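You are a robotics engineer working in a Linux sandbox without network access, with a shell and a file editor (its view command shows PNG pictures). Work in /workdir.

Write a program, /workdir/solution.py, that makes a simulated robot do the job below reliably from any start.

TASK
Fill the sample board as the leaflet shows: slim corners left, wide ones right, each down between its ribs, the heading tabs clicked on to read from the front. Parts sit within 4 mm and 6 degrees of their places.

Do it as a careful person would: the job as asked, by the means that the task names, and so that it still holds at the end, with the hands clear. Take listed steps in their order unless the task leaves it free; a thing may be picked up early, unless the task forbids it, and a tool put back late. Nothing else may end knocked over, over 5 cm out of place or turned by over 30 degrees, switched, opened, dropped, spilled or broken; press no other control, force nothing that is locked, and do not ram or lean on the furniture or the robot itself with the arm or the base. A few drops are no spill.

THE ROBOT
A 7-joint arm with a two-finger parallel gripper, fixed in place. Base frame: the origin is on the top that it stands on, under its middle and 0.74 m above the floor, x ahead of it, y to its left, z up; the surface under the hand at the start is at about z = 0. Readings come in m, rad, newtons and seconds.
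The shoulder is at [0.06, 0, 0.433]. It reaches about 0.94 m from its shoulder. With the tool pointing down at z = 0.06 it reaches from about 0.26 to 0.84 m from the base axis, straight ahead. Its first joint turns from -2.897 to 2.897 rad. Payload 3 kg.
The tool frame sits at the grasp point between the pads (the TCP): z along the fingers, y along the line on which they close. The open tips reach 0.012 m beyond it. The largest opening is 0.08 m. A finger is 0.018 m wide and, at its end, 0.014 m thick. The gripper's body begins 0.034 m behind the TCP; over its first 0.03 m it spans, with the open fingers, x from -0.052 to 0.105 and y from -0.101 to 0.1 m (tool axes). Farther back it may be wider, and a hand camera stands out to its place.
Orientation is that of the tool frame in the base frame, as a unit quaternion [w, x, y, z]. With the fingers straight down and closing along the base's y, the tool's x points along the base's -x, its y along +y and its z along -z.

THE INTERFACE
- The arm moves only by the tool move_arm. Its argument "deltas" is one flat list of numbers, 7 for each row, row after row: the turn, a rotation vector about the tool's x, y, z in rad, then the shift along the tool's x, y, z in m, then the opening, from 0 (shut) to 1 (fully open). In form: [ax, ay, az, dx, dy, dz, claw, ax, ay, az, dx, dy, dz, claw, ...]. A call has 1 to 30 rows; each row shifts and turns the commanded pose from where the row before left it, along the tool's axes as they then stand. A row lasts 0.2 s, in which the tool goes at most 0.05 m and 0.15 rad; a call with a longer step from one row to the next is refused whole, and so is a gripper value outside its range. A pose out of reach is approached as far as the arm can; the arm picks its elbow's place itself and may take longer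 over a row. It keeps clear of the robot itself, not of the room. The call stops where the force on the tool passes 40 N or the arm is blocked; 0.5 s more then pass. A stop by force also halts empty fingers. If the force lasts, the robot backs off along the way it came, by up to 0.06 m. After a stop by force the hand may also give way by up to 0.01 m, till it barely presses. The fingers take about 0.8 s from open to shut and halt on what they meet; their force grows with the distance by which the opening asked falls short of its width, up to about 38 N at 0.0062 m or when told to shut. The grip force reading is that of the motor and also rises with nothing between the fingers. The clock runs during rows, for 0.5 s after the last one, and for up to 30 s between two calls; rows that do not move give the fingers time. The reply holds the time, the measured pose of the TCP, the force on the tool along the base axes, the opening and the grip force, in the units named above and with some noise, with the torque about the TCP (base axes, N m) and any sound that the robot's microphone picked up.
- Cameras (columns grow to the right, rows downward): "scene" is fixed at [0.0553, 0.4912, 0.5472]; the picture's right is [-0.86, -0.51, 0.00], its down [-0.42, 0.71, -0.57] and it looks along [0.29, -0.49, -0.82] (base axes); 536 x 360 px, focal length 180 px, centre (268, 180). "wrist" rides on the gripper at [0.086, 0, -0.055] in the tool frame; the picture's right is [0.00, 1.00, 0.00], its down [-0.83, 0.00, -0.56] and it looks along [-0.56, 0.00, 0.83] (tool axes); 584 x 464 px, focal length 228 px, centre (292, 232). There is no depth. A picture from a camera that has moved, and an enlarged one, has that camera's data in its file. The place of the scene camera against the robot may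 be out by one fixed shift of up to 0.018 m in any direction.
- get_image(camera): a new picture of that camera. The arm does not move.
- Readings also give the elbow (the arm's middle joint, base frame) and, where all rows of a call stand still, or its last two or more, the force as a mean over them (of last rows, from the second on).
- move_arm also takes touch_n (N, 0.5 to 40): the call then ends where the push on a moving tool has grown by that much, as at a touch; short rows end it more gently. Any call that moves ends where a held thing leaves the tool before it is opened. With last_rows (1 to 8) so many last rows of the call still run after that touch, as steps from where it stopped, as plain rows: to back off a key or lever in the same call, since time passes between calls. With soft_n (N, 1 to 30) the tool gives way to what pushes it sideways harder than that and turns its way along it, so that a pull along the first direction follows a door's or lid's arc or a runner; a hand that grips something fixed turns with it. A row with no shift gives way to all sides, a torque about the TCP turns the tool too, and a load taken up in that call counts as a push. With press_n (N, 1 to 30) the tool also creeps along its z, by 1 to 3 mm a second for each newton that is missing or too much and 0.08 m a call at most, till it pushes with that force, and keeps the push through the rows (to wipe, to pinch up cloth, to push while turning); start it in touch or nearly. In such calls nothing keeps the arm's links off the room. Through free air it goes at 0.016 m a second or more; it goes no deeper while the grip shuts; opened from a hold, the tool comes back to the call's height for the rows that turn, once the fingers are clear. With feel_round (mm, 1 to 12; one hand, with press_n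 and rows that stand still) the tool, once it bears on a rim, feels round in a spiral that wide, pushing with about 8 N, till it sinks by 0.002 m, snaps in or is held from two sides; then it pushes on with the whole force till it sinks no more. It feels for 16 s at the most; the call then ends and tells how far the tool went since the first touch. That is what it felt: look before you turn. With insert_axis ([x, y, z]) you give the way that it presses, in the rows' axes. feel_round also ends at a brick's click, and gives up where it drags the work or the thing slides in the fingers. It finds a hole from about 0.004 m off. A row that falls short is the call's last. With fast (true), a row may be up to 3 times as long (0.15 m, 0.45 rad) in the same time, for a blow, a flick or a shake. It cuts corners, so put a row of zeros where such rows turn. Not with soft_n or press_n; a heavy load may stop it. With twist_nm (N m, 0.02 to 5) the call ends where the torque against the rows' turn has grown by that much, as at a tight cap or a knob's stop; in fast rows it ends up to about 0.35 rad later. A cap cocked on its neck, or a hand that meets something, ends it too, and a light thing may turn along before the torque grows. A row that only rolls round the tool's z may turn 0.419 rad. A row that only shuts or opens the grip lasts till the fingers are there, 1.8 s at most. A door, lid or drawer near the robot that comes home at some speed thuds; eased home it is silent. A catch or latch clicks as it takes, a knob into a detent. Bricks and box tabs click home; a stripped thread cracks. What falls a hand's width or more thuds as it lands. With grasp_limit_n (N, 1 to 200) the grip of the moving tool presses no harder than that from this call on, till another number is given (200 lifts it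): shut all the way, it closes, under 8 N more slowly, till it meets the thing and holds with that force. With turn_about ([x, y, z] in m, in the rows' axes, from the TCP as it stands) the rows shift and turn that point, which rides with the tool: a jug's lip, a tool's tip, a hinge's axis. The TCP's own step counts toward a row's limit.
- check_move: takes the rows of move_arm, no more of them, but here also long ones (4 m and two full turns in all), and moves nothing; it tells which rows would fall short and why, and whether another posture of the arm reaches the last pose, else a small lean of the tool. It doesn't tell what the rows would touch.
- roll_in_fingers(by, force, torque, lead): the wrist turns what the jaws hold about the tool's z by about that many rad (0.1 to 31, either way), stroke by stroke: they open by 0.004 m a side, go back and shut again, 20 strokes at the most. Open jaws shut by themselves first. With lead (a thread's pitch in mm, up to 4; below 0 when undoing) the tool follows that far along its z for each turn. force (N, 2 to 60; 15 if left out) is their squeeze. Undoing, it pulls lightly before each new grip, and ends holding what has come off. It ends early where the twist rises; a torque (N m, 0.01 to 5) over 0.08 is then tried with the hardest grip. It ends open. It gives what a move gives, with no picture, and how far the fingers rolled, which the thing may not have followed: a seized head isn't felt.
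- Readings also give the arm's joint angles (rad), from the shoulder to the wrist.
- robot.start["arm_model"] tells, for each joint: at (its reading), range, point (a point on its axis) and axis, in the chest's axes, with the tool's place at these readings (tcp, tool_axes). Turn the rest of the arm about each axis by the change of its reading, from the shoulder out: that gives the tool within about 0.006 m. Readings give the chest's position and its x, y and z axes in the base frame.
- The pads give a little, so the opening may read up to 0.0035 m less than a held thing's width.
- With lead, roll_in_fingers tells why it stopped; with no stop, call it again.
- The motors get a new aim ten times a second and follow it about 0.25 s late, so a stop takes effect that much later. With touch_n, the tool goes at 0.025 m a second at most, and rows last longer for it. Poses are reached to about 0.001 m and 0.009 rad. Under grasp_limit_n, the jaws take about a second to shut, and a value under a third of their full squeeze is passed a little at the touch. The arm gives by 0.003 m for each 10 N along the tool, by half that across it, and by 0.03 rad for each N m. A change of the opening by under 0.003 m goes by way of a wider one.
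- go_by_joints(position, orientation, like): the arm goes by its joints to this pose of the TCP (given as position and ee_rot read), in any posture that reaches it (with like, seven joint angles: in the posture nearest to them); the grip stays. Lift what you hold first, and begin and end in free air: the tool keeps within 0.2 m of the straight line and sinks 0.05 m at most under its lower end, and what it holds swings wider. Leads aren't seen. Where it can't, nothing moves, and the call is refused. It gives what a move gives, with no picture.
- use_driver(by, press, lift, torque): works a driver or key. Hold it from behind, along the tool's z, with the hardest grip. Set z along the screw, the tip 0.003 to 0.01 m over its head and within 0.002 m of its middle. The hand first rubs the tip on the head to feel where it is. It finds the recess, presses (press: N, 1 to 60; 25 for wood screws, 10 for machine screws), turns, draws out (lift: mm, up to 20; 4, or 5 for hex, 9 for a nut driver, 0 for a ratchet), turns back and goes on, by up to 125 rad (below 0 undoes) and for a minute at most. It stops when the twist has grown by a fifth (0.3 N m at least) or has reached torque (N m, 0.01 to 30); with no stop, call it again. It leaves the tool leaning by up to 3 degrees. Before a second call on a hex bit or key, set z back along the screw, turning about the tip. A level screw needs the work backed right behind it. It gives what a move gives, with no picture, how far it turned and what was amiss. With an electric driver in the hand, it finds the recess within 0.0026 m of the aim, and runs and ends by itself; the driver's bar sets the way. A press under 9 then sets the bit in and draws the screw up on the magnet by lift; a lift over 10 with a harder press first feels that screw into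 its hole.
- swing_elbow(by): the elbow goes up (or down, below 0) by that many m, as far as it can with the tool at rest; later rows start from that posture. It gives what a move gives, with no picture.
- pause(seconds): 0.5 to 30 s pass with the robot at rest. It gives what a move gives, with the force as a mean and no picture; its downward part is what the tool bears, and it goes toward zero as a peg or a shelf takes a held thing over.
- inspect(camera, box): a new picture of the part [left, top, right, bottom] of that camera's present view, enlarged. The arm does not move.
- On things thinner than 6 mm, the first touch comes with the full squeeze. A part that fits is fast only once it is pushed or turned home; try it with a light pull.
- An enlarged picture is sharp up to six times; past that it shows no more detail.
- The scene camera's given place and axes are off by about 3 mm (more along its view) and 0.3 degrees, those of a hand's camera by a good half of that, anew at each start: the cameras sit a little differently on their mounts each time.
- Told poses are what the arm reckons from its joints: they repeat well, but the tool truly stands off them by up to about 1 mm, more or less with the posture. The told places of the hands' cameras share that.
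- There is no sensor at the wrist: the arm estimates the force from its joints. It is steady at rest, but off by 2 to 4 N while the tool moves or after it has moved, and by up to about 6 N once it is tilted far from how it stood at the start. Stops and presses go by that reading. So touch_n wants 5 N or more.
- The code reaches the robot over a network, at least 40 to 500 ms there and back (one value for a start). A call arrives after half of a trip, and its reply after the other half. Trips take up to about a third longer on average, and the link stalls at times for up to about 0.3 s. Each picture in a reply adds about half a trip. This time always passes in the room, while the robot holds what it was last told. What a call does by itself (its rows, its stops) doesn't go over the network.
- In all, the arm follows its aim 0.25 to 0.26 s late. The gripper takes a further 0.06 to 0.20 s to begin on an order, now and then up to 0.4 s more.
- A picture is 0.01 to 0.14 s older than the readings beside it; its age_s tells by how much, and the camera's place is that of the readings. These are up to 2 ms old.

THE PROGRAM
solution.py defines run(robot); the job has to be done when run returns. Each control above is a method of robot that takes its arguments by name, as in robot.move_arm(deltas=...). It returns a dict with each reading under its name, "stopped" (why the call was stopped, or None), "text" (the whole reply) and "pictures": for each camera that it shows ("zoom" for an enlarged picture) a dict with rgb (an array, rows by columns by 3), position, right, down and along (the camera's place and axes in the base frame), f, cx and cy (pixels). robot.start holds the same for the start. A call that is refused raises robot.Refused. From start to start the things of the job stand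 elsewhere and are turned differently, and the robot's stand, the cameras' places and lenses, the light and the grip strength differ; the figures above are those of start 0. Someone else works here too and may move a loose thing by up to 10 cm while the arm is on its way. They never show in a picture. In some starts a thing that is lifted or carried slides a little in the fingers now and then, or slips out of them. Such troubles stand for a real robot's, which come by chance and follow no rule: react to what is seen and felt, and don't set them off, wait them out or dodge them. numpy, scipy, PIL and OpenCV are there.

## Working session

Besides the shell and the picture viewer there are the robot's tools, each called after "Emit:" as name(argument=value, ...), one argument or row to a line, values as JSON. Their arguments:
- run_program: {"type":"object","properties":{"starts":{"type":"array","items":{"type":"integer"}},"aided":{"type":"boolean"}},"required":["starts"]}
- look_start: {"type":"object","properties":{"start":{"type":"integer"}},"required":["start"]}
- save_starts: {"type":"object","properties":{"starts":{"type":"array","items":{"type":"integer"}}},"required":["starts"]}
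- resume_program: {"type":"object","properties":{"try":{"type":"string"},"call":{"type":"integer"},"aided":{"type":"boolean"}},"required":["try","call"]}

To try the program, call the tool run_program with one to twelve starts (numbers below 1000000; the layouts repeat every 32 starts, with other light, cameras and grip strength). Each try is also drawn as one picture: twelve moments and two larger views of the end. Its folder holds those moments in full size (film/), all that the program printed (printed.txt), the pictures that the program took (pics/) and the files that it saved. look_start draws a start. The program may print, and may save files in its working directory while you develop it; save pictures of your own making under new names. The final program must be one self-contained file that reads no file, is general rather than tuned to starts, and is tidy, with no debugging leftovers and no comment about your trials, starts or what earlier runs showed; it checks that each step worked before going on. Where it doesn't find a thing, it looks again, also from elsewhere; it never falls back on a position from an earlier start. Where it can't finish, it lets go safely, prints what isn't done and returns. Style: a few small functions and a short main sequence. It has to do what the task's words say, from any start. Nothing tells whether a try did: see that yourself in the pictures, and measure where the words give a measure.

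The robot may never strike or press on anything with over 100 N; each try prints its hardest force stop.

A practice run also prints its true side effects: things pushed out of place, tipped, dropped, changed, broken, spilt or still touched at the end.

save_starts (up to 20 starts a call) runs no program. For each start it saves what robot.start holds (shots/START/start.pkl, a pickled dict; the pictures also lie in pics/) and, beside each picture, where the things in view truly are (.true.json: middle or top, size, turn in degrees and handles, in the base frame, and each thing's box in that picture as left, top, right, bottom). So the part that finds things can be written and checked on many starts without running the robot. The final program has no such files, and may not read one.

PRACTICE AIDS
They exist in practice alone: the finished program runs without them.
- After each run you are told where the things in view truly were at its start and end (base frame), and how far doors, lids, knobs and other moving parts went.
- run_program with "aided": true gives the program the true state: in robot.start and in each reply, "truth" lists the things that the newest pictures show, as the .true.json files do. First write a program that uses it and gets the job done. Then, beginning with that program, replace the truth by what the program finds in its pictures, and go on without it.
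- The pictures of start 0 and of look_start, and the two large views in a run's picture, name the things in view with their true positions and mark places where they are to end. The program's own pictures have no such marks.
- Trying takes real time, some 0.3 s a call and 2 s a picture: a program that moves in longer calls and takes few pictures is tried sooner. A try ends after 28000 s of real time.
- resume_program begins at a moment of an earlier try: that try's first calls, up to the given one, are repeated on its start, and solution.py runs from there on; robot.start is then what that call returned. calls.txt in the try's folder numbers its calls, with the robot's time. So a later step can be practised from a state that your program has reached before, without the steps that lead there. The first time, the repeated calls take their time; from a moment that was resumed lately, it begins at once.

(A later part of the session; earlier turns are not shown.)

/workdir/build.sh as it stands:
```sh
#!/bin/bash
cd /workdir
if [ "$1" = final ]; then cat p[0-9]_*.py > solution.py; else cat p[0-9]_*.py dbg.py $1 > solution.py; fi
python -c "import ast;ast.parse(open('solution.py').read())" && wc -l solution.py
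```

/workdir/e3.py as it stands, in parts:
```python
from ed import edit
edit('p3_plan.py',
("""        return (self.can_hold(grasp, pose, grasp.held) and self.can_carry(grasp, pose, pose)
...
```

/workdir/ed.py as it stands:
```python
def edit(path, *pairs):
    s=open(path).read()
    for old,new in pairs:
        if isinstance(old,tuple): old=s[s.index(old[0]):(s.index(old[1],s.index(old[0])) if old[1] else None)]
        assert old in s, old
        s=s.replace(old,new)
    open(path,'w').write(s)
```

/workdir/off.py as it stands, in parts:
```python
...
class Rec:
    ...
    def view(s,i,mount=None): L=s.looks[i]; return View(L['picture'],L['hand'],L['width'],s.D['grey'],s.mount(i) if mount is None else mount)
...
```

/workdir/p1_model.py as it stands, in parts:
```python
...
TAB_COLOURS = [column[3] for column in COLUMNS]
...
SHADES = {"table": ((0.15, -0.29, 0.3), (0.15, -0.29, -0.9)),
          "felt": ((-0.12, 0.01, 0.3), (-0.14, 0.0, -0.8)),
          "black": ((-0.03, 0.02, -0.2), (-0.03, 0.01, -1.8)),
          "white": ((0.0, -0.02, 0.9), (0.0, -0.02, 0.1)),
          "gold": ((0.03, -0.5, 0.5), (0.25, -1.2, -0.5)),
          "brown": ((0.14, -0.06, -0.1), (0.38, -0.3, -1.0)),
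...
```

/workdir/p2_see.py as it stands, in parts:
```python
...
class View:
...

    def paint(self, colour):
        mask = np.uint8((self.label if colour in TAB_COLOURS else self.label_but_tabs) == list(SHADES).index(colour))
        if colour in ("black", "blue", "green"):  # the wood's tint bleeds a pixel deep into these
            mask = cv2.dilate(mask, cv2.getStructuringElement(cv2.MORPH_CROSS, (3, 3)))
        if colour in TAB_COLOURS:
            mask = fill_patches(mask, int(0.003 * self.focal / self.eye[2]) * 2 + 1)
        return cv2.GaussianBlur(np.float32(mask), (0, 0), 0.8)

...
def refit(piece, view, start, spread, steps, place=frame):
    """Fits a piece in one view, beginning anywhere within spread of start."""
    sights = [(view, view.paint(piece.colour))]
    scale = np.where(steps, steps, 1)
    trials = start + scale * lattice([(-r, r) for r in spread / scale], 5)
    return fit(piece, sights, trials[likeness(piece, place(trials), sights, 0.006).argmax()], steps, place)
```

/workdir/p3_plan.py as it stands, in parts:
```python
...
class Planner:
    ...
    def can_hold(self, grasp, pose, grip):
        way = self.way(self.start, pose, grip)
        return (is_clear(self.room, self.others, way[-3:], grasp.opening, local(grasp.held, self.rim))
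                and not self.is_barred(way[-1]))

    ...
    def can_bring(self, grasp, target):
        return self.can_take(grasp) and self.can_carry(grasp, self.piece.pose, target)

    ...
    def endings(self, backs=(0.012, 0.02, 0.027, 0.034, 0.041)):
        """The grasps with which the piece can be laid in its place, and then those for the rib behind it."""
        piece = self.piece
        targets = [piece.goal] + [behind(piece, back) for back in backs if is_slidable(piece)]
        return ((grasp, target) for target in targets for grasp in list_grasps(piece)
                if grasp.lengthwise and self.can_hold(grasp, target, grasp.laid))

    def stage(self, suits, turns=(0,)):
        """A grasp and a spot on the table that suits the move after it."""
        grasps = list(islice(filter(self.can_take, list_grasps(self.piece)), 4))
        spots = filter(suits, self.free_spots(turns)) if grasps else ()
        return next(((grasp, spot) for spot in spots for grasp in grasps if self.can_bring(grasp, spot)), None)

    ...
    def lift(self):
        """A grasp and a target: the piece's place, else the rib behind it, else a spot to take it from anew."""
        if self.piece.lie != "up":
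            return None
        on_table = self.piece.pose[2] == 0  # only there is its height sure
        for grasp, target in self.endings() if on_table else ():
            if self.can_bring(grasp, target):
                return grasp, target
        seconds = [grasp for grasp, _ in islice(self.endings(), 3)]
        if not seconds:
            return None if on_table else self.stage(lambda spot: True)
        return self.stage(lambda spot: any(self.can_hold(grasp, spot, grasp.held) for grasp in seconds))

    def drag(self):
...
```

```bash
cd /workdir && cat p4_act.py; cat dbg.py
```

```text
# ---------------------------------------------------------------- acting

class Trouble(Exception):
    """A step has not worked."""


class Arm:
    """Moves the hand through poses, always counting from where it was last measured."""

    def __init__(self, robot):
        self.robot, self.opening, self.clicked = robot, 0.08, False
        self.note(robot.start)

    def note(self, reply):
        self.reply, self.width = reply, reply["gripper_width"]
        self.clicked |= "heard: snap" in reply["text"] or "heard: click" in reply["text"]
        tool = np.eye(4)
        tool[:3, :3], tool[:3, 3] = Rotation.from_quat(np.roll(reply["ee_rot"], -1)).as_matrix(), reply["position"]
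        self.hand = tool @ FLIP
        self.pose = pose_of(self.hand)

    def is_at(self, pose, gap=0.008):
        miss = self.pose - pose
        return not self.reply["stopped"] and np.linalg.norm(miss[:3]) < gap and abs(wrap(miss[3])) < 0.06

    def attempt(self, poses, step=0.04, **options):
        """Goes as far along the poses as it can."""
        way = refine([self.pose, *poses], step, 0.125)
        tools = frame(way) @ FLIP
        steps = np.linalg.inv(tools[:-1]) @ tools[1:]
        turns, claws = Rotation.from_matrix(steps[:, :3, :3]).as_rotvec(), np.full(len(steps), self.opening / 0.08)
        rows = np.c_[turns, steps[:, :3, 3], claws]
        for first in range(0, len(rows), 30):
            self.note(self.robot.move_arm(deltas=rows[first:first + 30].ravel().tolist(), **options))
            if self.reply["stopped"] or "out of reach" in self.reply["text"]:
                break

    def insist(self, arrived):
        if not arrived:
            raise Trouble((self.reply["stopped"] or "the arm fell short").split(";")[0])

    def go(self, poses, **options):
        self.attempt(poses, **options)
        if not self.reply["stopped"] and not self.is_at(poses[-1], 0.003):  # after a push, the arm has to unbend first
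            self.attempt(poses[-1:], **options)
        self.insist(self.is_at(poses[-1]))

    def hop(self, room, pose):
        """Goes to a pose near by, by the joints: straight moves would wind the elbow out."""
        joints = postures(room, pose[None])
        if joints is None:
            raise Trouble("a pose is out of reach")
        orientation = np.roll(Rotation.from_matrix((frame(pose) @ FLIP)[:3, :3]).as_quat(), 1)
        try:
            self.note(self.robot.go_by_joints(position=pose[:3].tolist(), orientation=orientation.tolist(),
                                              like=joints[0].tolist()))
        except self.robot.Refused as refusal:
            raise Trouble("the arm finds no way") from refusal
        self.insist(self.is_at(pose))

    def travel(self, room, end, opening=None):
        """Takes the route to a pose; the fingers take a new opening on the way, in the open."""
        first, *middle, last, _ = route(room, self.pose, end)
        for leg in (refine([self.pose, first], 0.07, 0.6), [*middle, *refine([last, end], 0.07, 0.6)]):
            for pose in leg:
                if np.abs(frame(pose) - self.hand).max() > 0.003:
                    self.hop(room, pose)
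            if opening not in (None, self.opening):
                self.grip(opening)

    def press(self, force, shift=at()):
        """Presses straight down, slowly moving by a shift meanwhile."""
        way, down = np.linspace(self.pose, self.pose + shift, 5)[1:], -(self.hand @ FLIP)[2, :3]
        self.attempt(way, step=0.002, press_n=force, insert_axis=down.tolist())

    def rise(self, height=0.03):
        self.go([up(self.pose, height)], step=0.015)

    def feel_for(self, level):
        """Circles outward, pressing down, till the hand sinks to a level; tells whether it did."""
        spiral = [at()] * 2 + [r * at(np.cos(a), np.sin(a)) for r, count in ((0.0017, 6), (0.0034, 12), (0.005, 16))
                               for a in np.arange(count) * 2 * np.pi / count]
        for shift in np.diff(spiral, axis=0):
            if self.pose[2] - level < 0.0018 or self.clicked:
                break
            self.press(10, shift)
        return -0.004 < self.pose[2] - level < 0.0025

    def grip(self, opening):
        self.opening = opening
        self.note(self.robot.move_arm(deltas=[0] * 6 + [opening / 0.08]))

    def is_holding(self):
        return self.opening == 0 and self.width > 0.005

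    def release(self):
        if self.is_holding():
            self.grip(min(self.width + 0.009, 0.08))


class Job:
    """What is known of the place, and the steps that are taken in it."""

    def __init__(self, robot):
        self.arm, self.room, self.pieces = Arm(robot), None, list_pieces()
        self.grey, self.mount, self.home, self.barred = None, np.zeros(6), None, []

    def look(self):
        picture = self.arm.robot.get_image(camera="wrist")["pictures"]["wrist"]
        if self.grey is None:  # the gripper's grey body fills the picture's last rows
            self.grey = np.median(tints(picture["rgb"])[-10:], (0, 1))
        return View(picture, self.arm.hand, self.arm.width, self.grey, self.mount)

    def look_from(self, pose):
        """Looks from a pose, or from as little farther out as the folded arm needs."""
        gaps = (gap for gap in np.arange(0, 0.15, 0.01)
                if postures(self.room, outward(pose, gap - 0.015)[None]) is not None)
        self.arm.travel(self.room, outward(pose, next(gaps, 0)), 0.08)
        return self.look()

    def find_board(self):
        """Finds the board from above and calibrates the camera on it; gives its pose and the views."""
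        for y in (0.05, 0.18, -0.08):
            first = self.look_from(at(0.38, y, 0.34, pitch=0.45))
            board = follow_board(first, self.room.board) if self.room else spot_board(first)
            if board is not None:
                views = [first] + [self.look_from(compose(board, pose)) for pose in BOARD_VIEWS]
                self.mount, board, misfit = calibrate(views, board)
                if misfit < 0.3:
                    return board, views
        raise Trouble("the board was not found")

    def survey(self, shift=0.0):
        """Finds the board, the room and the loose pieces; checks the others once all are in or the board has moved."""
        board, views = self.find_board()
        views += [self.look_from(compose(board, at(shift) + pose)) for pose in TABLE_VIEWS]
        for view in views:
            view.remount(self.mount)
        shifted = self.room and np.hypot(*(board - self.room.board)[:2]) > 0.01
        self.room, self.home = Room(views, board), self.home if self.room else board
        for view in views:
            self.room.blank(view)
        all_in = all(piece.seated for piece in self.pieces)
        for piece in self.pieces:
            piece.goal = compose(board, piece.slot)
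            if piece.seated and (all_in or shifted):
                piece.seated = is_seen_home(piece, views)
        find_pieces(self.pieces, views, self.room)

    def recheck(self, piece, expected):
        """Measures a piece from close by, and sees whether one on the table shows its face."""
        view = self.look()
        piece.pose, score = refit(piece, view, expected, at(0.015, 0.015, 0, 0.2), FLAT)
        if score < 0.3:
            piece.pose = None
            raise Trouble(f"the {piece.name} is not where it was")
        if not shows_face(piece, view) and piece.pose[2] == 0:
            piece.lie = "over"

    def pick(self, piece, grasp):
        """Takes hold of a piece and lifts it; gives False if a close look shows that a new plan is needed."""
        planned, lie = piece.pose, piece.lie
        self.arm.travel(self.room, hover(compose(planned, grasp.pose), planned), grasp.opening)
        self.recheck(piece, planned)
        if apart(piece, piece.pose, planned) > 0.008 or piece.lie != lie:
            return False
        hand = compose(piece.pose, grasp.pose)
        self.arm.attempt([up(hand, 0.02), hand], touch_n=8)
        self.arm.insist(np.linalg.norm((self.arm.pose - hand)[:3]) < (0.003 if planned[2] == 0 else 0.007))
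        self.arm.grip(0)
        if not -0.005 < self.arm.width - grasp.width < grasp.opening - grasp.width - 0.006:
            self.arm.grip(grasp.opening)
            raise Trouble(f"the fingers missed the {piece.name}")
        self.arm.go([hover(hand, piece.pose)], step=0.015)
        return True

    def check_carry(self, piece, grasp):
        """Sees whether the piece still sits in the fingers as it was taken, and the board is still in its place."""
        view, in_hand = self.look(), np.linalg.inv(frame(grasp.held))
        slide, score = refit(piece, view, at(), at(0.015), at(0.001),
                             lambda shifts: self.arm.hand @ frame(shifts) @ in_hand)
        if score < 0.3 or abs(slide[0]) > 0.0055:
            raise Trouble(f"the {piece.name} has slid in the fingers")
        view.hide(carry(self.arm.hand @ in_hand, rim_points(piece)))
        if not self.barred and not shows_board(view, self.room, self.pieces):
            raise Trouble("the board has been moved")

    def seat(self, piece, hand):
        """Lowers the hand till the piece is in its slot or clicks onto its pegs; tells whether it went home."""
        self.arm.clicked = False
        self.arm.attempt([up(hand, -0.0005)], step=0.0015, touch_n=8)
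        sunk = self.arm.feel_for(hand[2])
        if piece.text and sunk and not self.arm.clicked:
            self.arm.press(25)
        return sunk or self.arm.clicked

    def put(self, piece, grasp, target):
        """Brings the held piece to rest at a target."""
        hand = compose(target, grasp.laid)
        self.arm.travel(self.room, hover(hand, target))
        if target[2] > 0:
            self.check_carry(piece, grasp)
        self.arm.attempt([up(hand, 0.011)], touch_n=8)
        if target is not piece.goal:
            self.arm.attempt([up(hand, 0.0005)], touch_n=8)
        elif not self.seat(piece, hand):
            self.arm.go([hover(hand, target)], step=0.015)
            raise Trouble(f"the {piece.name} does not go into its place")

    def take_back(self, piece, grasp):
        """Brings the held piece to rest where it lay."""
        hand = compose(piece.pose, grasp.pose)
        self.arm.travel(self.room, hover(hand, piece.pose))
        self.arm.attempt([up(hand, 0.0005)], touch_n=8)

    def leave(self, piece, grasp, target):
        """Lets go of a piece and sees how it lies."""
        self.arm.release()
        self.arm.go([hover(self.arm.pose, target)], step=0.015)
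        turned = grasp.laid is not grasp.held
        if turned and not piece.text:
            self.arm.rise()
            piece.pose, piece.lie = stood_up(piece, target), "standing"
            return
        piece.seated, piece.lie = target is piece.goal, "up" if turned else piece.lie
        self.recheck(piece, target)
        if piece.seated and apart(piece, piece.pose, target) > 0.0065:
            piece.pose = None  # the board may have crept

    def move(self, piece, grasp, target):
        """Picks and puts. A pose at which that goes wrong is barred from later plans, unless the piece just fell."""
        aim = compose(piece.pose, grasp.pose)
        try:
            if self.pick(piece, grasp):
                aim, piece.pushes = compose(target, grasp.laid), 0
                self.put(piece, grasp, target)
                self.leave(piece, grasp, target)
        except Trouble as trouble:
            if "left the tool" not in str(trouble):
                self.barred.append(aim)
            if self.arm.is_holding():
                self.take_back(piece, grasp)
            raise

    def wipe(self, first, last, opening):
        """Shifts a piece with a fingertip on its top."""
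        self.arm.travel(self.room, up(first, 0.03), opening)
        self.arm.attempt([up(first, 0.01)])
        self.arm.attempt([up(first, -0.008)], step=0.002, touch_n=6)
        for _ in range(3):  # a jolt may stop the stroke
            self.arm.press(8)
            x, y, _, turn = (last - self.arm.pose)[:4]
            self.arm.press(8, at(x, y, 0, wrap(turn)))
            if not self.arm.reply["stopped"]:
                break

    def push_home(self, piece, first, last, opening):
        """Wipes a piece that lies at or behind its place into it."""
        piece.pushes += 1
        self.wipe(first, last, opening)
        piece.seated = self.seat(piece, last)
        piece.pose = piece.goal if piece.seated else None
        self.arm.go([up(last, 0.03)], step=0.015)

    def drag(self, piece, *stroke):
        """Wipes a piece out of a spot where it can't be taken."""
        self.wipe(*stroke)
        self.arm.rise()
        piece.pose = None

    def topple(self, piece, *way):
        """Tips a standing corner over."""
        self.arm.travel(self.room, way[0], TOPPLE_OPENING)
        self.arm.go(way[1:], touch_n=12)
        piece.pose = None

    def tow(self, piece, first, last):
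        """Draws the board along by a pair of its pegs, with that edge just off the table."""
        self.barred.append(first)
        self.arm.travel(self.room, up(first, 0.03), TOW_OPENING)
        self.arm.go([first], step=0.004, touch_n=8)
        self.arm.grip(0)
        if abs(self.arm.width - PEG_SPAN) < 0.005:
            self.arm.attempt([up(first, 0.003), up(last, 0.003), up(last, 0.001)], step=0.004, touch_n=25)
        self.arm.grip(TOW_OPENING)
        self.arm.rise()
        piece.pose = None

    def advance(self, piece):
        """Makes the next move for a piece; gives False if there is none."""
        if piece.lie != "up":  # its odd poses are easier to get to from above
            self.arm.travel(self.room, compose(self.room.board, BOARD_VIEWS[0]))
        planner = Planner(self.room, self.pieces, piece, self.arm.pose, self.barred)
        for find, make in ((lambda: planner.tow(self.home), self.tow), (planner.topple, self.topple),
                           (planner.turn, self.move), (planner.push, self.push_home),
                           (planner.lift, self.move), (planner.drag, self.drag)):
            if plan := find():
                make(piece, *plan)
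                return True
        return False

    def let_go(self):
        """Sets down whatever the hand may hold, and raises the hand."""
        if self.arm.is_holding():
            self.arm.attempt([up(self.arm.pose, 0.016 - self.arm.pose[2])], touch_n=8)
        self.arm.release()
        self.arm.attempt([up(self.arm.pose, max(0.085 - self.arm.pose[2], 0))], step=0.015)

    def settle(self, piece):
        """Works on a piece till it is in its place, looking round afresh after any trouble."""
        self.barred.clear()
        for _ in range(18):
            try:
                for shift in (0, 0.03, -0.03):
                    if piece.pose is None:
                        self.survey(shift)
                if piece.pose is None or piece.seated:
                    return
                if not self.advance(piece):
                    if not self.barred:
                        return
                    self.barred.clear()
            except Trouble as trouble:
                print(f"Trying again: {trouble}.")
                self.let_go()
                piece.pose = None


def run(robot):
    job = Job(robot)
    try:
        job.survey()
        for _ in range(3):
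            for piece in job.pieces:
                job.settle(piece)
            job.survey()
            if all(piece.seated for piece in job.pieces):
                break
    except Trouble as trouble:
        print(f"Stopped: {trouble}.")
        job.let_go()
    left = [piece.name for piece in job.pieces if not piece.seated]
    print("Not done: " + ", ".join(left) if left else "The board is filled.")


# ======== dev only
import pickle as _pk, time as _t, traceback as _tb
_CAP = 1800
_LOG = open("log.txt", "w"); _REC = []; _ST = {"truth": None, "n": 0, "pic": 0}
def _log(*a): print(f"[{_ST['n']}]", *a, file=_LOG, flush=True)
def _mm(p): return None if p is None else "(%.1f %.1f %.1f %.1f°" % (p[0]*1e3, p[1]*1e3, p[2]*1e3, np.degrees(wrap(p[3]))) + (" %.0f° %.0f°)" % tuple(np.degrees(p[4:])) if np.abs(p[4:]).max() > .008 else ")")
def _true(piece):
    name = piece.colour + " heading tab" if piece.text else piece.name + " sample"
    for t in _ST["truth"] or []:
        if t["name"] == name:
            a = np.radians(t["yaw"] + 90); c = np.array(t["centre"]); tilt = np.radians(t["tilt"])
            if piece.text: return at(c[0], c[1], c[2] - .007, wrap(a - np.pi / 2), tilt)
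            return at(*(c[:2] + np.array([np.cos(a), np.sin(a)]) * (.0467 + .707 * piece.width) / 2), c[2] - .009, wrap(a + .75 * np.pi), tilt)
def _side(out):
    b = bearing(out["position"]); return (np.array(out["elbow"]) - SHOULDER) @ [-np.sin(b), np.cos(b), 0]
class _Proxy:
    def __init__(s, r): s.r = r; s.start = r.start; s.Refused = r.Refused
    def __getattr__(s, k):
        def f(**kw):
            _ST["n"] += 1
            _ST["k"] = k
            if _ST["n"] > _CAP: raise RuntimeError("call cap")
            try: out = getattr(s.r, k)(**kw)
            except s.Refused as e: _log("REFUSED", k, str(e)[:150]); raise
            if "like" in kw and np.abs(np.array(kw["like"]) - out["joint angles"]).max() > .25: _log("POSTURE", np.round(kw["like"], 2), np.round(out["joint angles"], 2))
            if k in ("get_image", "inspect"): _ST["truth"] = out.get("truth"); _ST["pic"] += 1; _ST["last"] = out["pictures"]
            elif k == "check_move":
                if "every row is in reach" not in out["text"]: _log("  check:", out["text"][:150].replace("\n", " "))
            else:
                extra = [l for l in out["text"].split("\n") if not l.startswith(("clock", "position", "ee_rot", "wrist_force", "ft_torque", "gripper_width", "grip_force", "joint angles", "elbow", "chest", "mean force", "joints allow", "head pan", "hardest press", "stops so far", "stopped in"))]
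                _log(" ", k, len(kw.get("deltas", [])) // 7, {a: b for a, b in kw.items() if a not in ("deltas", "insert_axis", "position", "orientation", "like")} or "", np.round(np.array(out["position"]) * 1e3, 1).tolist(), "w%.1f" % (out["gripper_width"] * 1e3), "F", np.round(out["wrist_force"]).tolist(), "q4 %.2f side %.0f t%.0f" % (out["joint angles"][3], _side(out) * 1e3, out["clock"]), (out["stopped"] or "").split(";")[0], " ".join(extra)[:260])
                if "leant" in out["text"] or "thud" in out["text"]: _log("ALERT", " ".join(extra)[:200])
            return out
        return f
def _wrap(owner, name, after):
    old = owner[name] if isinstance(owner, dict) else getattr(owner, name)
    def new(*a, **k):
        out = old(*a, **k); after(out, *a, **k); return out
    if isinstance(owner, dict): owner[name] = new
    else: setattr(owner, name, new)
_G = globals()
def _a_fit(out, *a): _ST["score"] = out[1]; _ST["fit"] = out[0]
_wrap(_G, "fit", _a_fit)
def _a_refit(out, piece, view, start, spread, steps, place=frame):
    M = place(_ST["fit"][None])[0]; e = pose_of(M); T = _true(piece)
    _log("refit" if place is frame else "held ", piece.name, "pic", _ST["pic"], "score %.2f" % _ST["score"], "moved", _mm(_ST["fit"] - start), "err", None if T is None else _mm(e - T), "true-goal", None if T is None or piece.goal is None or np.linalg.norm(T[:2] - piece.goal[:2]) > .06 else _mm(T - piece.goal))
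    _REC.append(dict(kind="refit", pic=_ST["pic"], piece=piece.name, start=start, fit=_ST["fit"], M=M, M0=place(start[None])[0], true=T, held=place is not frame, score=_ST["score"]))
_wrap(_G, "refit", _a_refit)
def _a_look(out, job): _REC.append(dict(kind="look", pic=_ST["pic"], picture=dict(_ST["last"]["wrist"], rgb=np.uint8(_ST["last"]["wrist"]["rgb"])), hand=job.arm.hand, width=job.arm.width, truth=_ST["truth"]))
_wrap(Job, "look", _a_look)
for _n in ("lift", "turn"): _wrap(Planner, _n, lambda out, pl, _n=_n: (_n == "turn") == (pl.piece.lie == "over") and _log("CHOOSE", pl.piece.name, pl.piece.lie, "at", _mm(pl.piece.pose), *(("grasp", _mm(out[0].pose), "w", out[0].width, "to", "goal" if out[1] is pl.piece.goal else _mm(out[1])) if out else ("NO WAY",))))
_wrap(Planner, "stroke", lambda out, pl, *a: _log("CHOOSE stroke", pl.piece.name, "at", _mm(pl.piece.pose), *((_mm(out[0]), _mm(out[1]), out[2]) if out else ("NO WAY",))))
_wrap(Job, "seat", lambda out, job, p, hand: _log("SEAT", p.name, out, _mm(job.arm.pose - hand), job.arm.clicked))
def _a_find(out, job, *a, **k):
    _ST["job"] = job
    _REC.append(dict(kind="survey", pic=_ST["pic"], mount=job.mount, board=job.room.board, poses=[p.pose for p in job.pieces], seated=[p.seated for p in job.pieces]))
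    _log("FOUND", "; ".join(f"{p.name[:-7] if not p.text else p.name}:{'=' if p.seated else _mm(p.pose)}{'' if p.lie == 'up' else p.lie}" for p in job.pieces))
_wrap(Job, "survey", _a_find)
_wrap(_G, "calibrate", lambda out, *a: _log("CAL", np.round(out[0] * 1e3, 1), _mm(out[1]), round(out[2], 3)))
_wrap(Arm, "hop", lambda out, arm, room, pose: None if "go_by_joints" == _ST.get("k") else _log("  ROWS instead of joints", _ST.get("refused"))) 
_wrap(Planner, "tipping_way", lambda out, pl, pose, sides: pose is pl.piece.pose and _log("CHOOSE topple", pl.piece.name, "at", _mm(pl.piece.pose), *((_mm(out[1]), _mm(out[2])) if out else ("NO WAY",))))
_wrap(Planner, "tow", lambda out, pl, home: out and _log("CHOOSE tow stroke", pl.piece.name, *((_mm(out[0]), _mm(out[1])) if out else ("NO WAY",))))
_wrap(Job, "recheck", lambda out, job, p, e: p.lie == "up" or _log("LIE", p.name, p.lie))
_run = run
def run(robot):
    global print
    import builtins
    def print(*a, **k):
        if "file" in k: builtins.print(*a, **k)
        else: _log("PRINT", *a); _ST["said"] = _ST.get("said", []) + [a[0]]
    t0 = _t.process_time()
    try: _run(_Proxy(robot))
    except Exception: _log(_tb.format_exc()); print(_tb.format_exc()[-400:])
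    import resource; _log("cpu", _t.process_time() - t0, "MB", resource.getrusage(0).ru_maxrss >> 10)
    builtins.print(len(_ST.get("said", [])), "prints; last:", _ST.get("said", [""])[-1])
    job = _ST.get("job")
    if job: _pk.dump(dict(rec=_REC, grey=job.grey, mount=job.mount, board=job.room.board), open("rec.pkl", "wb"))
```

```bash
cd /workdir && cat t40.py; cat t39.py | head -40; cat ed.py lg.sh ev.sh fin.py t36.py t38.py; df -h /workdir | tail -1; ls runs | tail -5
```

```text
from off import *
src=open('p2_see.py').read(); k=float(sys.argv[1])
if k: exec(src.replace("ground = self.clear * (shade_gaps(self.tint, 0).argmin(0) < 2)","ground = self.clear * (shade_gaps(self.tint, 0).argmin(0) < 2) * np.exp(%f * self.tint[..., 2])"%k),sys.modules['off'].__dict__)
P={p.name:p for p in list_pieces()}; res={}
for run,s in [(28,22),(28,29),(28,1),(28,3),(21,10),(21,5),(21,23),(21,26),(19,13),(19,19),(19,20),(19,21)]:
    R=Rec(run,s)
    for i,F in R.fits.items():
        if F['piece'] not in P or F['score']<.2: continue
        p=P[F['piece']]
        if p.colour not in ('black','white'): continue
        v=R.view(i); a=likeness(p,F['M'][None],[(v,v.paint(p.colour))],.003)[0]
        L=v.label_but_tabs; L[(L==2)|(L==3)]=list(SHADES).index(p.colour); b=likeness(p,F['M'][None],[(v,v.paint(p.colour))],.003)[0]
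        res.setdefault(p.colour,[]).append(b)
        if min(a,b)<.5: print(run,s,i,p.name,F['held'],'%.2f %.2f'%(a,b))
for c,a in res.items(): print(k,c,len(a),'mean %.2f'%np.mean(a),np.sort(a)[:7].round(2))
from off import *
src=open('p2_see.py').read(); k=float(sys.argv[1])
if k: exec(src.replace("ground = self.clear * (shade_gaps(self.tint, 0).argmin(0) < 2)","ground = self.clear * (shade_gaps(self.tint, 0).argmin(0) < 2) * np.exp(%f * self.tint[..., 2])"%k),sys.modules['off'].__dict__)
P={p.name:p for p in list_pieces()}; res={}
for run,s in [(28,22),(28,29),(28,1),(28,3),(21,10),(21,5),(21,23),(21,26),(19,13),(19,19),(19,20),(19,21)]:
    R=Rec(run,s)
    for i,F in R.fits.items():
        if F['piece'] not in P or F['score']<.2: continue
        p=P[F['piece']]
        if p.colour not in ('black','white') and i%4: continue
        v=R.view(i); res.setdefault(p.colour,[]).append(likeness(p,F['M'][None],[(v,v.paint(p.colour))],.003)[0])
for c,a in res.items(): print(k,c,len(a),'mean %.2f'%np.mean(a),np.sort(a)[:7].round(2))
def edit(path, *pairs):
    s=open(path).read()
    for old,new in pairs:
        if isinstance(old,tuple): old=s[s.index(old[0]):(s.index(old[1],s.index(old[0])) if old[1] else None)]
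        assert old in s, old
        s=s.replace(old,new)
    open(path,'w').write(s)
#!/bin/bash
# lg.sh RUN START : the events of a try
grep -E "PRINT|ALERT|NO WAY|stroke|SEAT.*(corner|tab) False|CAL|cpu|Traceback|Error|stopped|blocked|40 N" runs/$(printf %03d $1)_start$2/log.txt | sed -E 's/CAL \[[^]]*\]/CAL/' | cut -c1-${3:-170}
#!/bin/bash
# ev.sh RUN START NAME-REGEX : what happened to some pieces
grep -E "PRINT|ALERT|CHOOSE|LIE|refit [^b]|Traceback|Error|blocked|40 N|SEAT" runs/$(printf %03d $1)_start$2/log.txt | sed -E 's/ corner//; s/ true-goal.*//; s/([(  -][0-9]+)\.[0-9]( |°|\))/\1\2/g; s/CHOOSE //; s/ moved \([^)]*\)//; s/ w 0 / /' | cut -c1-${3:-130}
from off import *
# fin.py RUN STARTS : the board seen from above at the end, front at the bottom
run=int(sys.argv[1]); ims=[]
for s in sys.argv[2:]:
    R=Rec(run,int(s)); S=R.surveys[-1]; i=S['pic']-9+1
    v=R.view(i,S['mount']); g=floor_grid(compose(S['board'],at(z=.027)),.175,.001)[::-1,::-1]
    im=np.ascontiguousarray(v.read(R.rgb(i),g)); cv2.putText(im,s,(2,345),0,.5,(255,255,0),1); ims.append(im)
mont(ims,4,'v/a.png')
from off import *
for run,s in [(21,29),(21,10),(21,5),(21,23),(21,26),(19,13),(19,19),(19,20),(19,21),(21,22)]:
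    R=Rec(run,s); o=[]
    for k in (0,len(R.surveys)-1):
        r=R.job(k).room; o.append(np.round(np.array([r.foot,*r.sides])*1e3))
    print(run,s,*o,flush=True)
from off import *
import json
from PIL import Image
def load(d,n):
    fs=sorted(glob.glob(f'runs/{d}/pics/*wrist.png')); f=fs[n]; J=json.load(open(f[:-3]+'json')); J['rgb']=np.array(Image.open(f).convert('RGB'))
    grey=np.median(tints(np.array(Image.open(fs[1]).convert('RGB')))[-10:],(0,1))
    return View(J,frame(at(0,0,5)),.03,grey,np.zeros(6)),J['rgb']
if __name__=='__main__':
    ims=[]
    for n in (49,50):
        v,rgb=load('028_start16',n); s=np.s_[160:300,250:450]
        ims+=[cv2.resize(np.uint8(np.clip(rgb[s]*2.,0,255)),None,fx=2,fy=2,interpolation=0),cv2.resize(SHOW[v.label[s]],None,fx=2,fy=2,interpolation=0)]
        for y in (178,186,192,198,204,212,220): print(n,y,rgb[y,340],v.tint[y,340].round(2),list(SHADES)[v.label[y,340]])
    mont(ims,4,'v/a.png')
/dev/vda        252G  6.9G   75G   9% /
028_start2
028_start22
028_start25
028_start29
028_start3
```

```bash
cd /workdir && for f in p1_model p2_see p3_plan p4_act; do cp $f.py old/${f}_h.py; done && python - <<'E'
from ed import edit
edit('p2_see.py',
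('''    def paint(self, colour):
        mask = np.uint8((self.label if colour in TAB_COLOURS else self.label_but_tabs) == list(SHADES).index(colour))
''','''    def paint(self, colour, *twins):
        label = self.label if colour in TAB_COLOURS else self.label_but_tabs
        mask = np.uint8(np.isin(label, [list(SHADES).index(name) for name in (colour, *twins)]))
'''),
('''    sights = [(view, view.paint(piece.colour))]
    scale = np.where''','''    twins = ("black", "white") if piece.colour in ("black", "white") else ()  # sheen and shade confuse these two
    sights = [(view, view.paint(piece.colour, *twins))]
    scale = np.where'''))
edit('p3_plan.py',
('''        for grasp, target in self.endings() if on_table else ():
            if self.can_bring(grasp, target):
                return grasp, target
        seconds = [grasp for grasp, _ in islice(self.endings(), 3)]
        if not seconds:
            return None if on_table else self.stage(lambda spot: True)
        return self.stage(lambda spot: any(self.can_hold(grasp, spot, grasp.held) for grasp in seconds))
''','''        endings = list(self.endings(())) or list(self.endings())
        if not endings:
            return None if on_table else self.stage(lambda spot: True)
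        for grasp, target in endings if on_table else ():
            if self.can_bring(grasp, target):
                return grasp, target
        return self.stage(lambda spot: any(self.can_hold(grasp, spot, grasp.held) for grasp, _ in endings[:3]))
'''))
E
./build.sh; cat t7.py; cat off.py | head -50
```

```text
1332 solution.py
from off import *
def dry(run,s):
    job=Rec(run,s).job(); print('START',s,mm(job.room.board),[p.name for p in job.pieces if p.pose is None or p.pose[2]!=0],flush=True)
    for p in job.pieces:
        if p.pose is None: continue
        for k in range(5):
            t0=time.time(); P=Planner(job.room,job.pieces,p,job.arm.pose,[])
            if can_be_pushed_home(p):
                plan=P.stroke(p.goal,(0,)); print('      slide',plan and mm(plan[0])); break
            plan=P.lift()
            if plan:
                g,T=plan
                if T is not p.goal and (V or T[2]>0): print('   ',p.name,mm(p.pose),'grasp',mm(g.pose),'->',mm(T) if T[2]==0 else 'behind %.0f'%(np.linalg.norm((T-p.goal)[:2])*1e3),'%.1fs'%(time.time()-t0))
                p.pose=T
                if T is p.goal: break
            else:
                plan=P.drag(); print('    DRAG',p.name,mm(p.pose),plan and (mm(plan[0]),mm(plan[1]),plan[2]),'%.1fs'%(time.time()-t0))
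                if not plan: break
                p.pose=p.pose+plan[1]-plan[0]; p.pose[2]=0; p.pose[4:]=0
        else: print('    LOOP',p.name)
        p.pose=p.goal
V=0
for s in sys.argv[2:]: dry(int(sys.argv[1]),int(s))
import pickle,glob,numpy as np,cv2,time,sys
from mont import mont
for f in sorted(glob.glob('p[0-9]_*.py')): exec(compile(open(f).read(),f,'exec'))
np.set_printoptions(suppress=True,linewidth=200)
def mm(p): return None if p is None else "(%.0f %.0f %.0f %.0f° %.0f° %.0f°)"%(*(p[:3]*1e3),*np.degrees(wrap(p[3:])))
def draw(im,view,piece,M,col=(0,255,0),k=1):
    P=carry(M,piece.outline[:,:3]); cv2.polylines(im,[np.int32(((view.pixels(P)+.5)*k-.5)*16)],True,col,1,cv2.LINE_AA,4)
SHOW=np.array([(220,190,130),(120,170,170),(0,0,0),(255,255,255),(255,230,0),(110,50,20),(255,0,0),(0,200,0),(0,0,255),(255,120,0)],np.uint8)
def labim(v): return (SHOW[v.label]*(.5+.5*v.clear[...,None])+np.array([60,0,60])*(1-v.clear[...,None])).astype(np.uint8)
class Rec:
    def __init__(s,run,start):
        D=pickle.load(open(f'runs/{run:03d}_start{start}/rec.pkl','rb')); s.D=D
        s.looks={r['pic']:r for r in D['rec'] if r['kind']=='look'}; s.fits={r['pic']:r for r in D['rec'] if r['kind']=='refit'}
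        s.surveys=[r for r in D['rec'] if r['kind']=='survey']
    def mount(s,i): return ([r for r in s.surveys if r['pic']<i] or s.surveys)[-1 if i>s.surveys[0]['pic'] else 0]['mount']
    def view(s,i,mount=None): L=s.looks[i]; return View(L['picture'],L['hand'],L['width'],s.D['grey'],s.mount(i) if mount is None else mount)
    def rgb(s,i): return s.looks[i]['picture']['rgb']
    def job(s,k=0,find=False,n=10):
        S=s.surveys[k]; job=Job.__new__(Job); job.mount=S['mount']; job.ids=list(range(S['pic']-n+1,S['pic']+1)); job.views=V=[s.view(i,S['mount']) for i in job.ids]
        job.room=Room(V,S['board']); job.pieces=list_pieces()
        for v in V: job.room.blank(v)
        for p,q,t in zip(job.pieces,S['poses'],S.get('seated',[0]*18)): p.goal=compose(S['board'],p.slot); p.pose=q; p.seated=t
        if find:
            find_pieces(job.pieces,V,job.room)
        class FakeArm:
            pose=at(.4,0,.1,0,.3); barred=[]
            def reaches(s,p): return True
        job.arm=FakeArm(); return job
    def crop(s,i,k=2,half=100,lab=False):
        v=s.view(i); F=s.fits[i]; p={p.name:p for p in list_pieces()}[F['piece']]
        im=cv2.resize(labim(v) if lab else s.rgb(i),None,fx=k,fy=k,interpolation=cv2.INTER_CUBIC)
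        if F['true'] is not None: draw(im,v,p,frame(F['true']*(1,1,1,1,0,0)),(0,255,0),k)
        draw(im,v,p,F['M'],(255,0,255),k)
        c=np.int32(v.pixels(carry(F['M0'],np.array([[.028,.028,.01]] if not p.text else [[0,0,.01]])))[0]*k); h=half*k
        return cv2.copyMakeBorder(im,h,h,h,h,cv2.BORDER_CONSTANT)[c[1]:c[1]+2*h,c[0]:c[0]+2*h]
    def overlay(s,job,j,k=1,lab=False):
        v=job.views[j]; im=cv2.resize(labim(v) if lab else s.rgb(job.ids[j]),None,fx=k,fy=k,interpolation=cv2.INTER_CUBIC)
        for p in job.pieces:
            if p.pose is not None: draw(im,v,p,frame(p.pose),(255,0,255),k)
        return im
def height_map(room,pieces,without=None): return room.heights_with(pieces,without)
def why(room,heights,poses,opening,load=np.zeros((0,3))):
    way=refine(poses,.02,.2)
    for i,pose in list(enumerate(way))[::-1]:
        for n,pts in [(f'hand{k}',lattice(b,.02)) for k,b in enumerate(HAND)]+[(f'fing{k}',lattice(b,.006)) for k,b in enumerate(fingers(opening))]+[('load',load)]:
            P=carry(frame(pose),pts)
            if not is_free(room,heights,P):
                k=(P[:,2]-room.under(P,heights)).argmin(); return f'{n} {i}/{len(way)} '+(f'{P[k].round(3)} h={room.under(P,heights)[k]:.3f}' if P[k,2]<room.under(P,heights)[k] else 'plate')
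    J=postures(room,way)
    if J is None:
```

```bash
cd /workdir && (timeout 500 python t7.py 28 22 29 1 3 & timeout 500 python t7.py 21 10 5 23 26 > /tmp/o2; wait; cat /tmp/o2) 2>&1 | cut -c1-170
```

```text
START 22 (288 284 0 -5° 0° 0°) []
    wide red corner (150 500 0 130° 0° 0°) grasp (33 8 21 -90° 32° 0°) -> behind 12 0.4s
      slide (185 185 51 -5° 32° 0°)
    DRAG medium tab (663 586 0 -14° 0° 0°) ('(614 603 27 -104° 17° -0°)', '(534 603 27 -104° 17° -0°)', 0.08) 2.5s
START 29 (329 124 0 1° 0° 0°) []
    medium red corner (400 -115 0 132° 0° 0°) grasp (33 5 21 -90° 32° 0°) -> behind 20 0.7s
      slide (240 123 50 1° 17° 0°)
START 1 (293 235 0 1° 0° 0°) []
    wide red corner (250 475 0 136° 0° 0°) grasp (33 0 21 -90° 40° 0°) -> behind 34 0.3s
      slide (223 126 51 1° 32° 0°)
    DRAG medium tab (665 531 0 -57° 0° 0°) ('(657 583 28 -169° 32° 0°)', '(577 583 28 -169° 32° 0°)', 0.08) 2.0s
START 3 (347 -163 0 -49° 0° 0°) []
START 10 (272 279 0 4° 0° 0°) []
    wide red corner (125 500 0 139° 0° 0°) grasp (33 1 21 -90° 32° 0°) -> behind 34 0.4s
      slide (210 165 51 4° 32° 0°)
    DRAG medium tab (616 557 0 -107° 0° 0°) ('(572 584 25 58° 0° 0°)', '(492 584 25 58° 0° 0°)', 0.08) 1.5s
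START 5 (367 -73 0 -1° 0° 0°) []
START 23 (299 241 0 2° 0° 0°) []
    wide red corner (225 475 0 137° 0° 0°) grasp (33 1 21 -90° 32° 0°) -> behind 27 0.3s
      slide (221 130 50 2° 17° 0°)
START 26 (354 238 0 3° 0° 0°) []
```

Emit:
run_program(
  starts=[2,4,6,7,16],
  aided=true,
)

```text
start 2: the program ran to its end; ended at 1026 s after 709 calls; force stops 0; side effects: none; picture: runs/029_start2/film.png
truly, at the start (base frame, m): sample board middle [0.363, 0.286, 0.011], turned -93.0 degrees; slim black corner sample middle [0.3, 0.036, 0.009], turned -86.0 degrees; slim white corner sample middle [0.358, 0.535, 0.009], turned -79.0 degrees; slim gold corner sample middle [0.285, -0.13, 0.009], turned -103.0 degrees; slim brown corner sample middle [0.3, 0.691, 0.009], turned -97.0 degrees; slim red corner sample middle [0.442, 0.535, 0.009], turned -88.0 degrees; medium black corner sample middle [0.204, -0.002, 0.009], turned -63.0 degrees; medium white corner sample middle [0.201, 0.55, 0.009], turned -128.0 degrees; medium gold corner sample middle [0.441, 0.657, 0.009], turned -90.0 degrees; medium brown corner sample middle [0.441, 0.034, 0.009], turned -89.0 degrees; medium red corner sample middle [0.371, 0.037, 0.009], turned -94.0 degrees; wide black corner sample middle [0.452, -0.098, 0.009], turned -99.0 degrees; wide white corner sample middle [0.369, 0.658, 0.009], turned -92.0 degrees; wide gold corner sample middle [0.51, 0.018, 0.009], turned -88.0 degrees; wide brown corner sample middle [0.518, 0.698, 0.009], turned -88.0 degrees; wide red corner sample middle [0.509, 0.534, 0.009], turned -89.0 degrees
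truly, at the end (base frame, m): sample board middle [0.362, 0.285, 0.011], turned -94.0 degrees; slim black corner sample middle [0.456, 0.387, 0.023], turned -94.0 degrees; slim white corner sample middle [0.405, 0.389, 0.023], turned -94.0 degrees; slim gold corner sample middle [0.355, 0.393, 0.023], turned -93.0 degrees; slim brown corner sample middle [0.304, 0.397, 0.023], turned -94.0 degrees; slim red corner sample middle [0.253, 0.4, 0.023], turned -94.0 degrees; medium black corner sample middle [0.446, 0.279, 0.023], turned -94.0 degrees; medium white corner sample middle [0.396, 0.282, 0.023], turned -94.0 degrees; medium gold corner sample middle [0.346, 0.285, 0.023], turned -94.0 degrees; medium brown corner sample middle [0.294, 0.289, 0.023], turned -94.0 degrees; medium red corner sample middle [0.244, 0.292, 0.023], turned -94.0 degrees; wide black corner sample middle [0.438, 0.171, 0.023], turned -93.0 degrees; wide white corner sample middle [0.387, 0.174, 0.023], turned -94.0 degrees; wide gold corner sample middle [0.336, 0.178, 0.023], turned -94.0 degrees; wide brown corner sample middle [0.286, 0.181, 0.023], turned -94.0 degrees; wide red corner sample middle [0.235, 0.184, 0.023], turned -94.0 degrees
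2 prints; last: The board is filled.

start 4: the program ran to its end; ended at 1358 s after 850 calls; force stops 0; side effects: none; picture: runs/029_start4/film.png
truly, at the start (base frame, m): sample board middle [0.308, 0.232, 0.011], turned -90.0 degrees; slim black corner sample middle [0.294, -0.041, 0.009], turned -92.0 degrees; slim white corner sample middle [0.365, 0.479, 0.009], turned -96.0 degrees; slim gold corner sample middle [0.344, -0.186, 0.009], turned -74.0 degrees; slim brown corner sample middle [0.176, 0.492, 0.009], turned -104.0 degrees; slim red corner sample middle [0.443, 0.483, 0.009], turned -87.0 degrees; medium black corner sample middle [0.224, -0.161, 0.009], turned -97.0 degrees; medium white corner sample middle [0.272, 0.472, 0.009], turned -94.0 degrees; medium gold corner sample middle [0.474, 0.62, 0.009], turned -97.0 degrees; medium brown corner sample middle [0.441, -0.016, 0.009], turned -89.0 degrees; medium red corner sample middle [0.371, -0.013, 0.009], turned -94.0 degrees; wide black corner sample middle [0.457, -0.164, 0.009], turned -82.0 degrees; wide white corner sample middle [0.369, 0.608, 0.009], turned -92.0 degrees; wide gold corner sample middle [0.513, -0.038, 0.009], turned -87.0 degrees; wide brown corner sample middle [0.562, 0.629, 0.009], turned -81.0 degrees; wide red corner sample middle [0.524, 0.505, 0.009], turned -94.0 degrees
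truly, at the end (base frame, m): sample board middle [0.308, 0.232, 0.011], turned -90.0 degrees; slim black corner sample middle [0.394, 0.341, 0.023], turned -89.0 degrees; slim white corner sample middle [0.343, 0.34, 0.023], turned -89.0 degrees; slim gold corner sample middle [0.291, 0.34, 0.023], turned -90.0 degrees; slim brown corner sample middle [0.241, 0.341, 0.023], turned -89.0 degrees; slim red corner sample middle [0.19, 0.341, 0.023], turned -90.0 degrees; medium black corner sample middle [0.392, 0.232, 0.023], turned -90.0 degrees; medium white corner sample middle [0.341, 0.233, 0.023], turned -89.0 degrees; medium gold corner sample middle [0.29, 0.233, 0.023], turned -90.0 degrees; medium brown corner sample middle [0.24, 0.233, 0.023], turned -90.0 degrees; medium red corner sample middle [0.188, 0.232, 0.023], turned -89.0 degrees; wide black corner sample middle [0.391, 0.124, 0.023], turned -90.0 degrees; wide white corner sample middle [0.341, 0.124, 0.023], turned -89.0 degrees; wide gold corner sample middle [0.289, 0.125, 0.023], turned -90.0 degrees; wide brown corner sample middle [0.238, 0.125, 0.023], turned -90.0 degrees; wide red corner sample middle [0.186, 0.124, 0.023], turned -90.0 degrees
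3 prints; last: The board is filled.

start 6: the program ran to its end; ended at 857 s after 598 calls; force stops 1, the hardest at 40 N; side effects: none; picture: runs/029_start6/film.png
truly, at the start (base frame, m): sample board middle [0.332, 0.137, 0.011], turned -91.0 degrees; slim black corner sample middle [0.286, -0.102, 0.009], turned -90.0 degrees; slim white corner sample middle [0.368, 0.394, 0.009], turned -91.0 degrees; slim gold corner sample middle [0.329, -0.273, 0.009], turned -123.0 degrees; slim brown corner sample middle [0.201, 0.504, 0.009], turned -54.0 degrees; slim red corner sample middle [0.445, 0.378, 0.009], turned -83.0 degrees; medium black corner sample middle [0.217, -0.211, 0.009], turned -89.0 degrees; medium white corner sample middle [0.278, 0.374, 0.009], turned -84.0 degrees; medium gold corner sample middle [0.455, 0.548, 0.009], turned -107.0 degrees; medium brown corner sample middle [0.441, -0.116, 0.009], turned -89.0 degrees; medium red corner sample middle [0.371, -0.113, 0.009], turned -94.0 degrees; wide black corner sample middle [0.457, -0.247, 0.009], turned -87.0 degrees; wide white corner sample middle [0.369, 0.508, 0.009], turned -92.0 degrees; wide gold corner sample middle [0.509, -0.117, 0.009], turned -87.0 degrees; wide brown corner sample middle [0.551, 0.537, 0.009], turned -87.0 degrees; wide red corner sample middle [0.528, 0.406, 0.009], turned -86.0 degrees
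truly, at the end (base frame, m): sample board middle [0.36, 0.126, 0.011], turned -92.0 degrees; slim black corner sample middle [0.45, 0.231, 0.023], turned -92.0 degrees; slim white corner sample middle [0.398, 0.232, 0.023], turned -92.0 degrees; slim gold corner sample middle [0.347, 0.234, 0.023], turned -92.0 degrees; slim brown corner sample middle [0.297, 0.235, 0.023], turned -91.0 degrees; slim red corner sample middle [0.246, 0.238, 0.023], turned -91.0 degrees; medium black corner sample middle [0.445, 0.123, 0.023], turned -92.0 degrees; medium white corner sample middle [0.393, 0.125, 0.023], turned -92.0 degrees; medium gold corner sample middle [0.342, 0.126, 0.023], turned -91.0 degrees; medium brown corner sample middle [0.292, 0.128, 0.023], turned -92.0 degrees; medium red corner sample middle [0.241, 0.129, 0.023], turned -92.0 degrees; wide black corner sample middle [0.44, 0.015, 0.023], turned -92.0 degrees; wide white corner sample middle [0.389, 0.017, 0.023], turned -92.0 degrees; wide gold corner sample middle [0.338, 0.019, 0.023], turned -92.0 degrees; wide brown corner sample middle [0.287, 0.02, 0.023], turned -92.0 degrees; wide red corner sample middle [0.237, 0.022, 0.023], turned -92.0 degrees
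2 prints; last: The board is filled.

start 7: the program ran to its end; ended at 908 s after 681 calls; force stops 0; side effects: none; picture: runs/029_start7/film.png
truly, at the start (base frame, m): sample board middle [0.344, 0.331, 0.011], turned -91.0 degrees; slim black corner sample middle [0.298, 0.095, 0.009], turned -90.0 degrees; slim white corner sample middle [0.356, 0.581, 0.009], turned -107.0 degrees; slim gold corner sample middle [0.268, -0.081, 0.009], turned -60.0 degrees; slim brown corner sample middle [0.278, 0.703, 0.009], turned -68.0 degrees; slim red corner sample middle [0.443, 0.583, 0.009], turned -87.0 degrees; medium black corner sample middle [0.184, 0.092, 0.009], turned -96.0 degrees; medium white corner sample middle [0.244, 0.585, 0.009], turned -88.0 degrees; medium gold corner sample middle [0.441, 0.707, 0.009], turned -90.0 degrees; medium brown corner sample middle [0.441, 0.084, 0.009], turned -89.0 degrees; medium red corner sample middle [0.371, 0.087, 0.009], turned -94.0 degrees; wide black corner sample middle [0.453, -0.057, 0.009], turned -100.0 degrees; wide white corner sample middle [0.369, 0.708, 0.009], turned -92.0 degrees; wide gold corner sample middle [0.509, 0.083, 0.009], turned -87.0 degrees; wide brown corner sample middle [0.521, 0.698, 0.009], turned -83.0 degrees; wide red corner sample middle [0.509, 0.584, 0.009], turned -89.0 degrees
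truly, at the end (base frame, m): sample board middle [0.343, 0.331, 0.011], turned -91.0 degrees; slim black corner sample middle [0.431, 0.438, 0.023], turned -91.0 degrees; slim white corner sample middle [0.38, 0.439, 0.023], turned -90.0 degrees; slim gold corner sample middle [0.329, 0.44, 0.023], turned -91.0 degrees; slim brown corner sample middle [0.278, 0.44, 0.023], turned -91.0 degrees; slim red corner sample middle [0.227, 0.441, 0.023], turned -90.0 degrees; medium black corner sample middle [0.429, 0.331, 0.023], turned -91.0 degrees; medium white corner sample middle [0.377, 0.331, 0.023], turned -91.0 degrees; medium gold corner sample middle [0.326, 0.331, 0.023], turned -91.0 degrees; medium brown corner sample middle [0.275, 0.332, 0.023], turned -91.0 degrees; medium red corner sample middle [0.224, 0.334, 0.023], turned -90.0 degrees; wide black corner sample middle [0.424, 0.222, 0.023], turned -91.0 degrees; wide white corner sample middle [0.374, 0.223, 0.023], turned -91.0 degrees; wide gold corner sample middle [0.323, 0.224, 0.023], turned -90.0 degrees; wide brown corner sample middle [0.271, 0.224, 0.023], turned -91.0 degrees; wide red corner sample middle [0.221, 0.226, 0.023], turned -91.0 degrees
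1 prints; last: The board is filled.

start 16: the program ran to its end; ended at 734 s after 550 calls; force stops 0; side effects: none; picture: runs/029_start16/film.png
truly, at the start (base frame, m): sample board middle [0.357, 0.245, 0.011], turned -90.0 degrees; slim black corner sample middle [0.222, 0.0, 0.009], turned -60.0 degrees; slim white corner sample middle [0.36, 0.485, 0.009], turned -94.0 degrees; slim gold corner sample middle [0.34, -0.165, 0.009], turned -60.0 degrees; slim brown corner sample middle [0.283, 0.62, 0.009], turned -76.0 degrees; slim red corner sample middle [0.439, 0.483, 0.009], turned -93.0 degrees; medium black corner sample middle [0.21, -0.149, 0.009], turned -56.0 degrees; medium white corner sample middle [0.183, 0.484, 0.009], turned -123.0 degrees; medium gold corner sample middle [0.441, 0.607, 0.009], turned -90.0 degrees; medium brown corner sample middle [0.441, -0.016, 0.009], turned -89.0 degrees; medium red corner sample middle [0.371, -0.013, 0.009], turned -94.0 degrees; wide black corner sample middle [0.45, -0.141, 0.009], turned -87.0 degrees; wide white corner sample middle [0.369, 0.608, 0.009], turned -92.0 degrees; wide gold corner sample middle [0.509, -0.017, 0.009], turned -87.0 degrees; wide brown corner sample middle [0.511, 0.638, 0.009], turned -86.0 degrees; wide red corner sample middle [0.509, 0.484, 0.009], turned -89.0 degrees
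truly, at the end (base frame, m): sample board middle [0.357, 0.245, 0.011], turned -90.0 degrees; slim black corner sample middle [0.444, 0.353, 0.023], turned -91.0 degrees; slim white corner sample middle [0.393, 0.353, 0.023], turned -91.0 degrees; slim gold corner sample middle [0.342, 0.353, 0.023], turned -91.0 degrees; slim brown corner sample middle [0.291, 0.353, 0.023], turned -90.0 degrees; slim red corner sample middle [0.241, 0.354, 0.023], turned -91.0 degrees; medium black corner sample middle [0.442, 0.244, 0.023], turned -90.0 degrees; medium white corner sample middle [0.39, 0.245, 0.023], turned -90.0 degrees; medium gold corner sample middle [0.339, 0.245, 0.023], turned -90.0 degrees; medium brown corner sample middle [0.289, 0.245, 0.023], turned -91.0 degrees; medium red corner sample middle [0.238, 0.247, 0.023], turned -91.0 degrees; wide black corner sample middle [0.439, 0.136, 0.023], turned -91.0 degrees; wide white corner sample middle [0.388, 0.137, 0.023], turned -91.0 degrees; wide gold corner sample middle [0.337, 0.138, 0.023], turned -91.0 degrees; wide brown corner sample middle [0.287, 0.138, 0.023], turned -90.0 degrees; wide red corner sample middle [0.235, 0.138, 0.023], turned -91.0 degrees
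1 prints; last: The board is filled.
```

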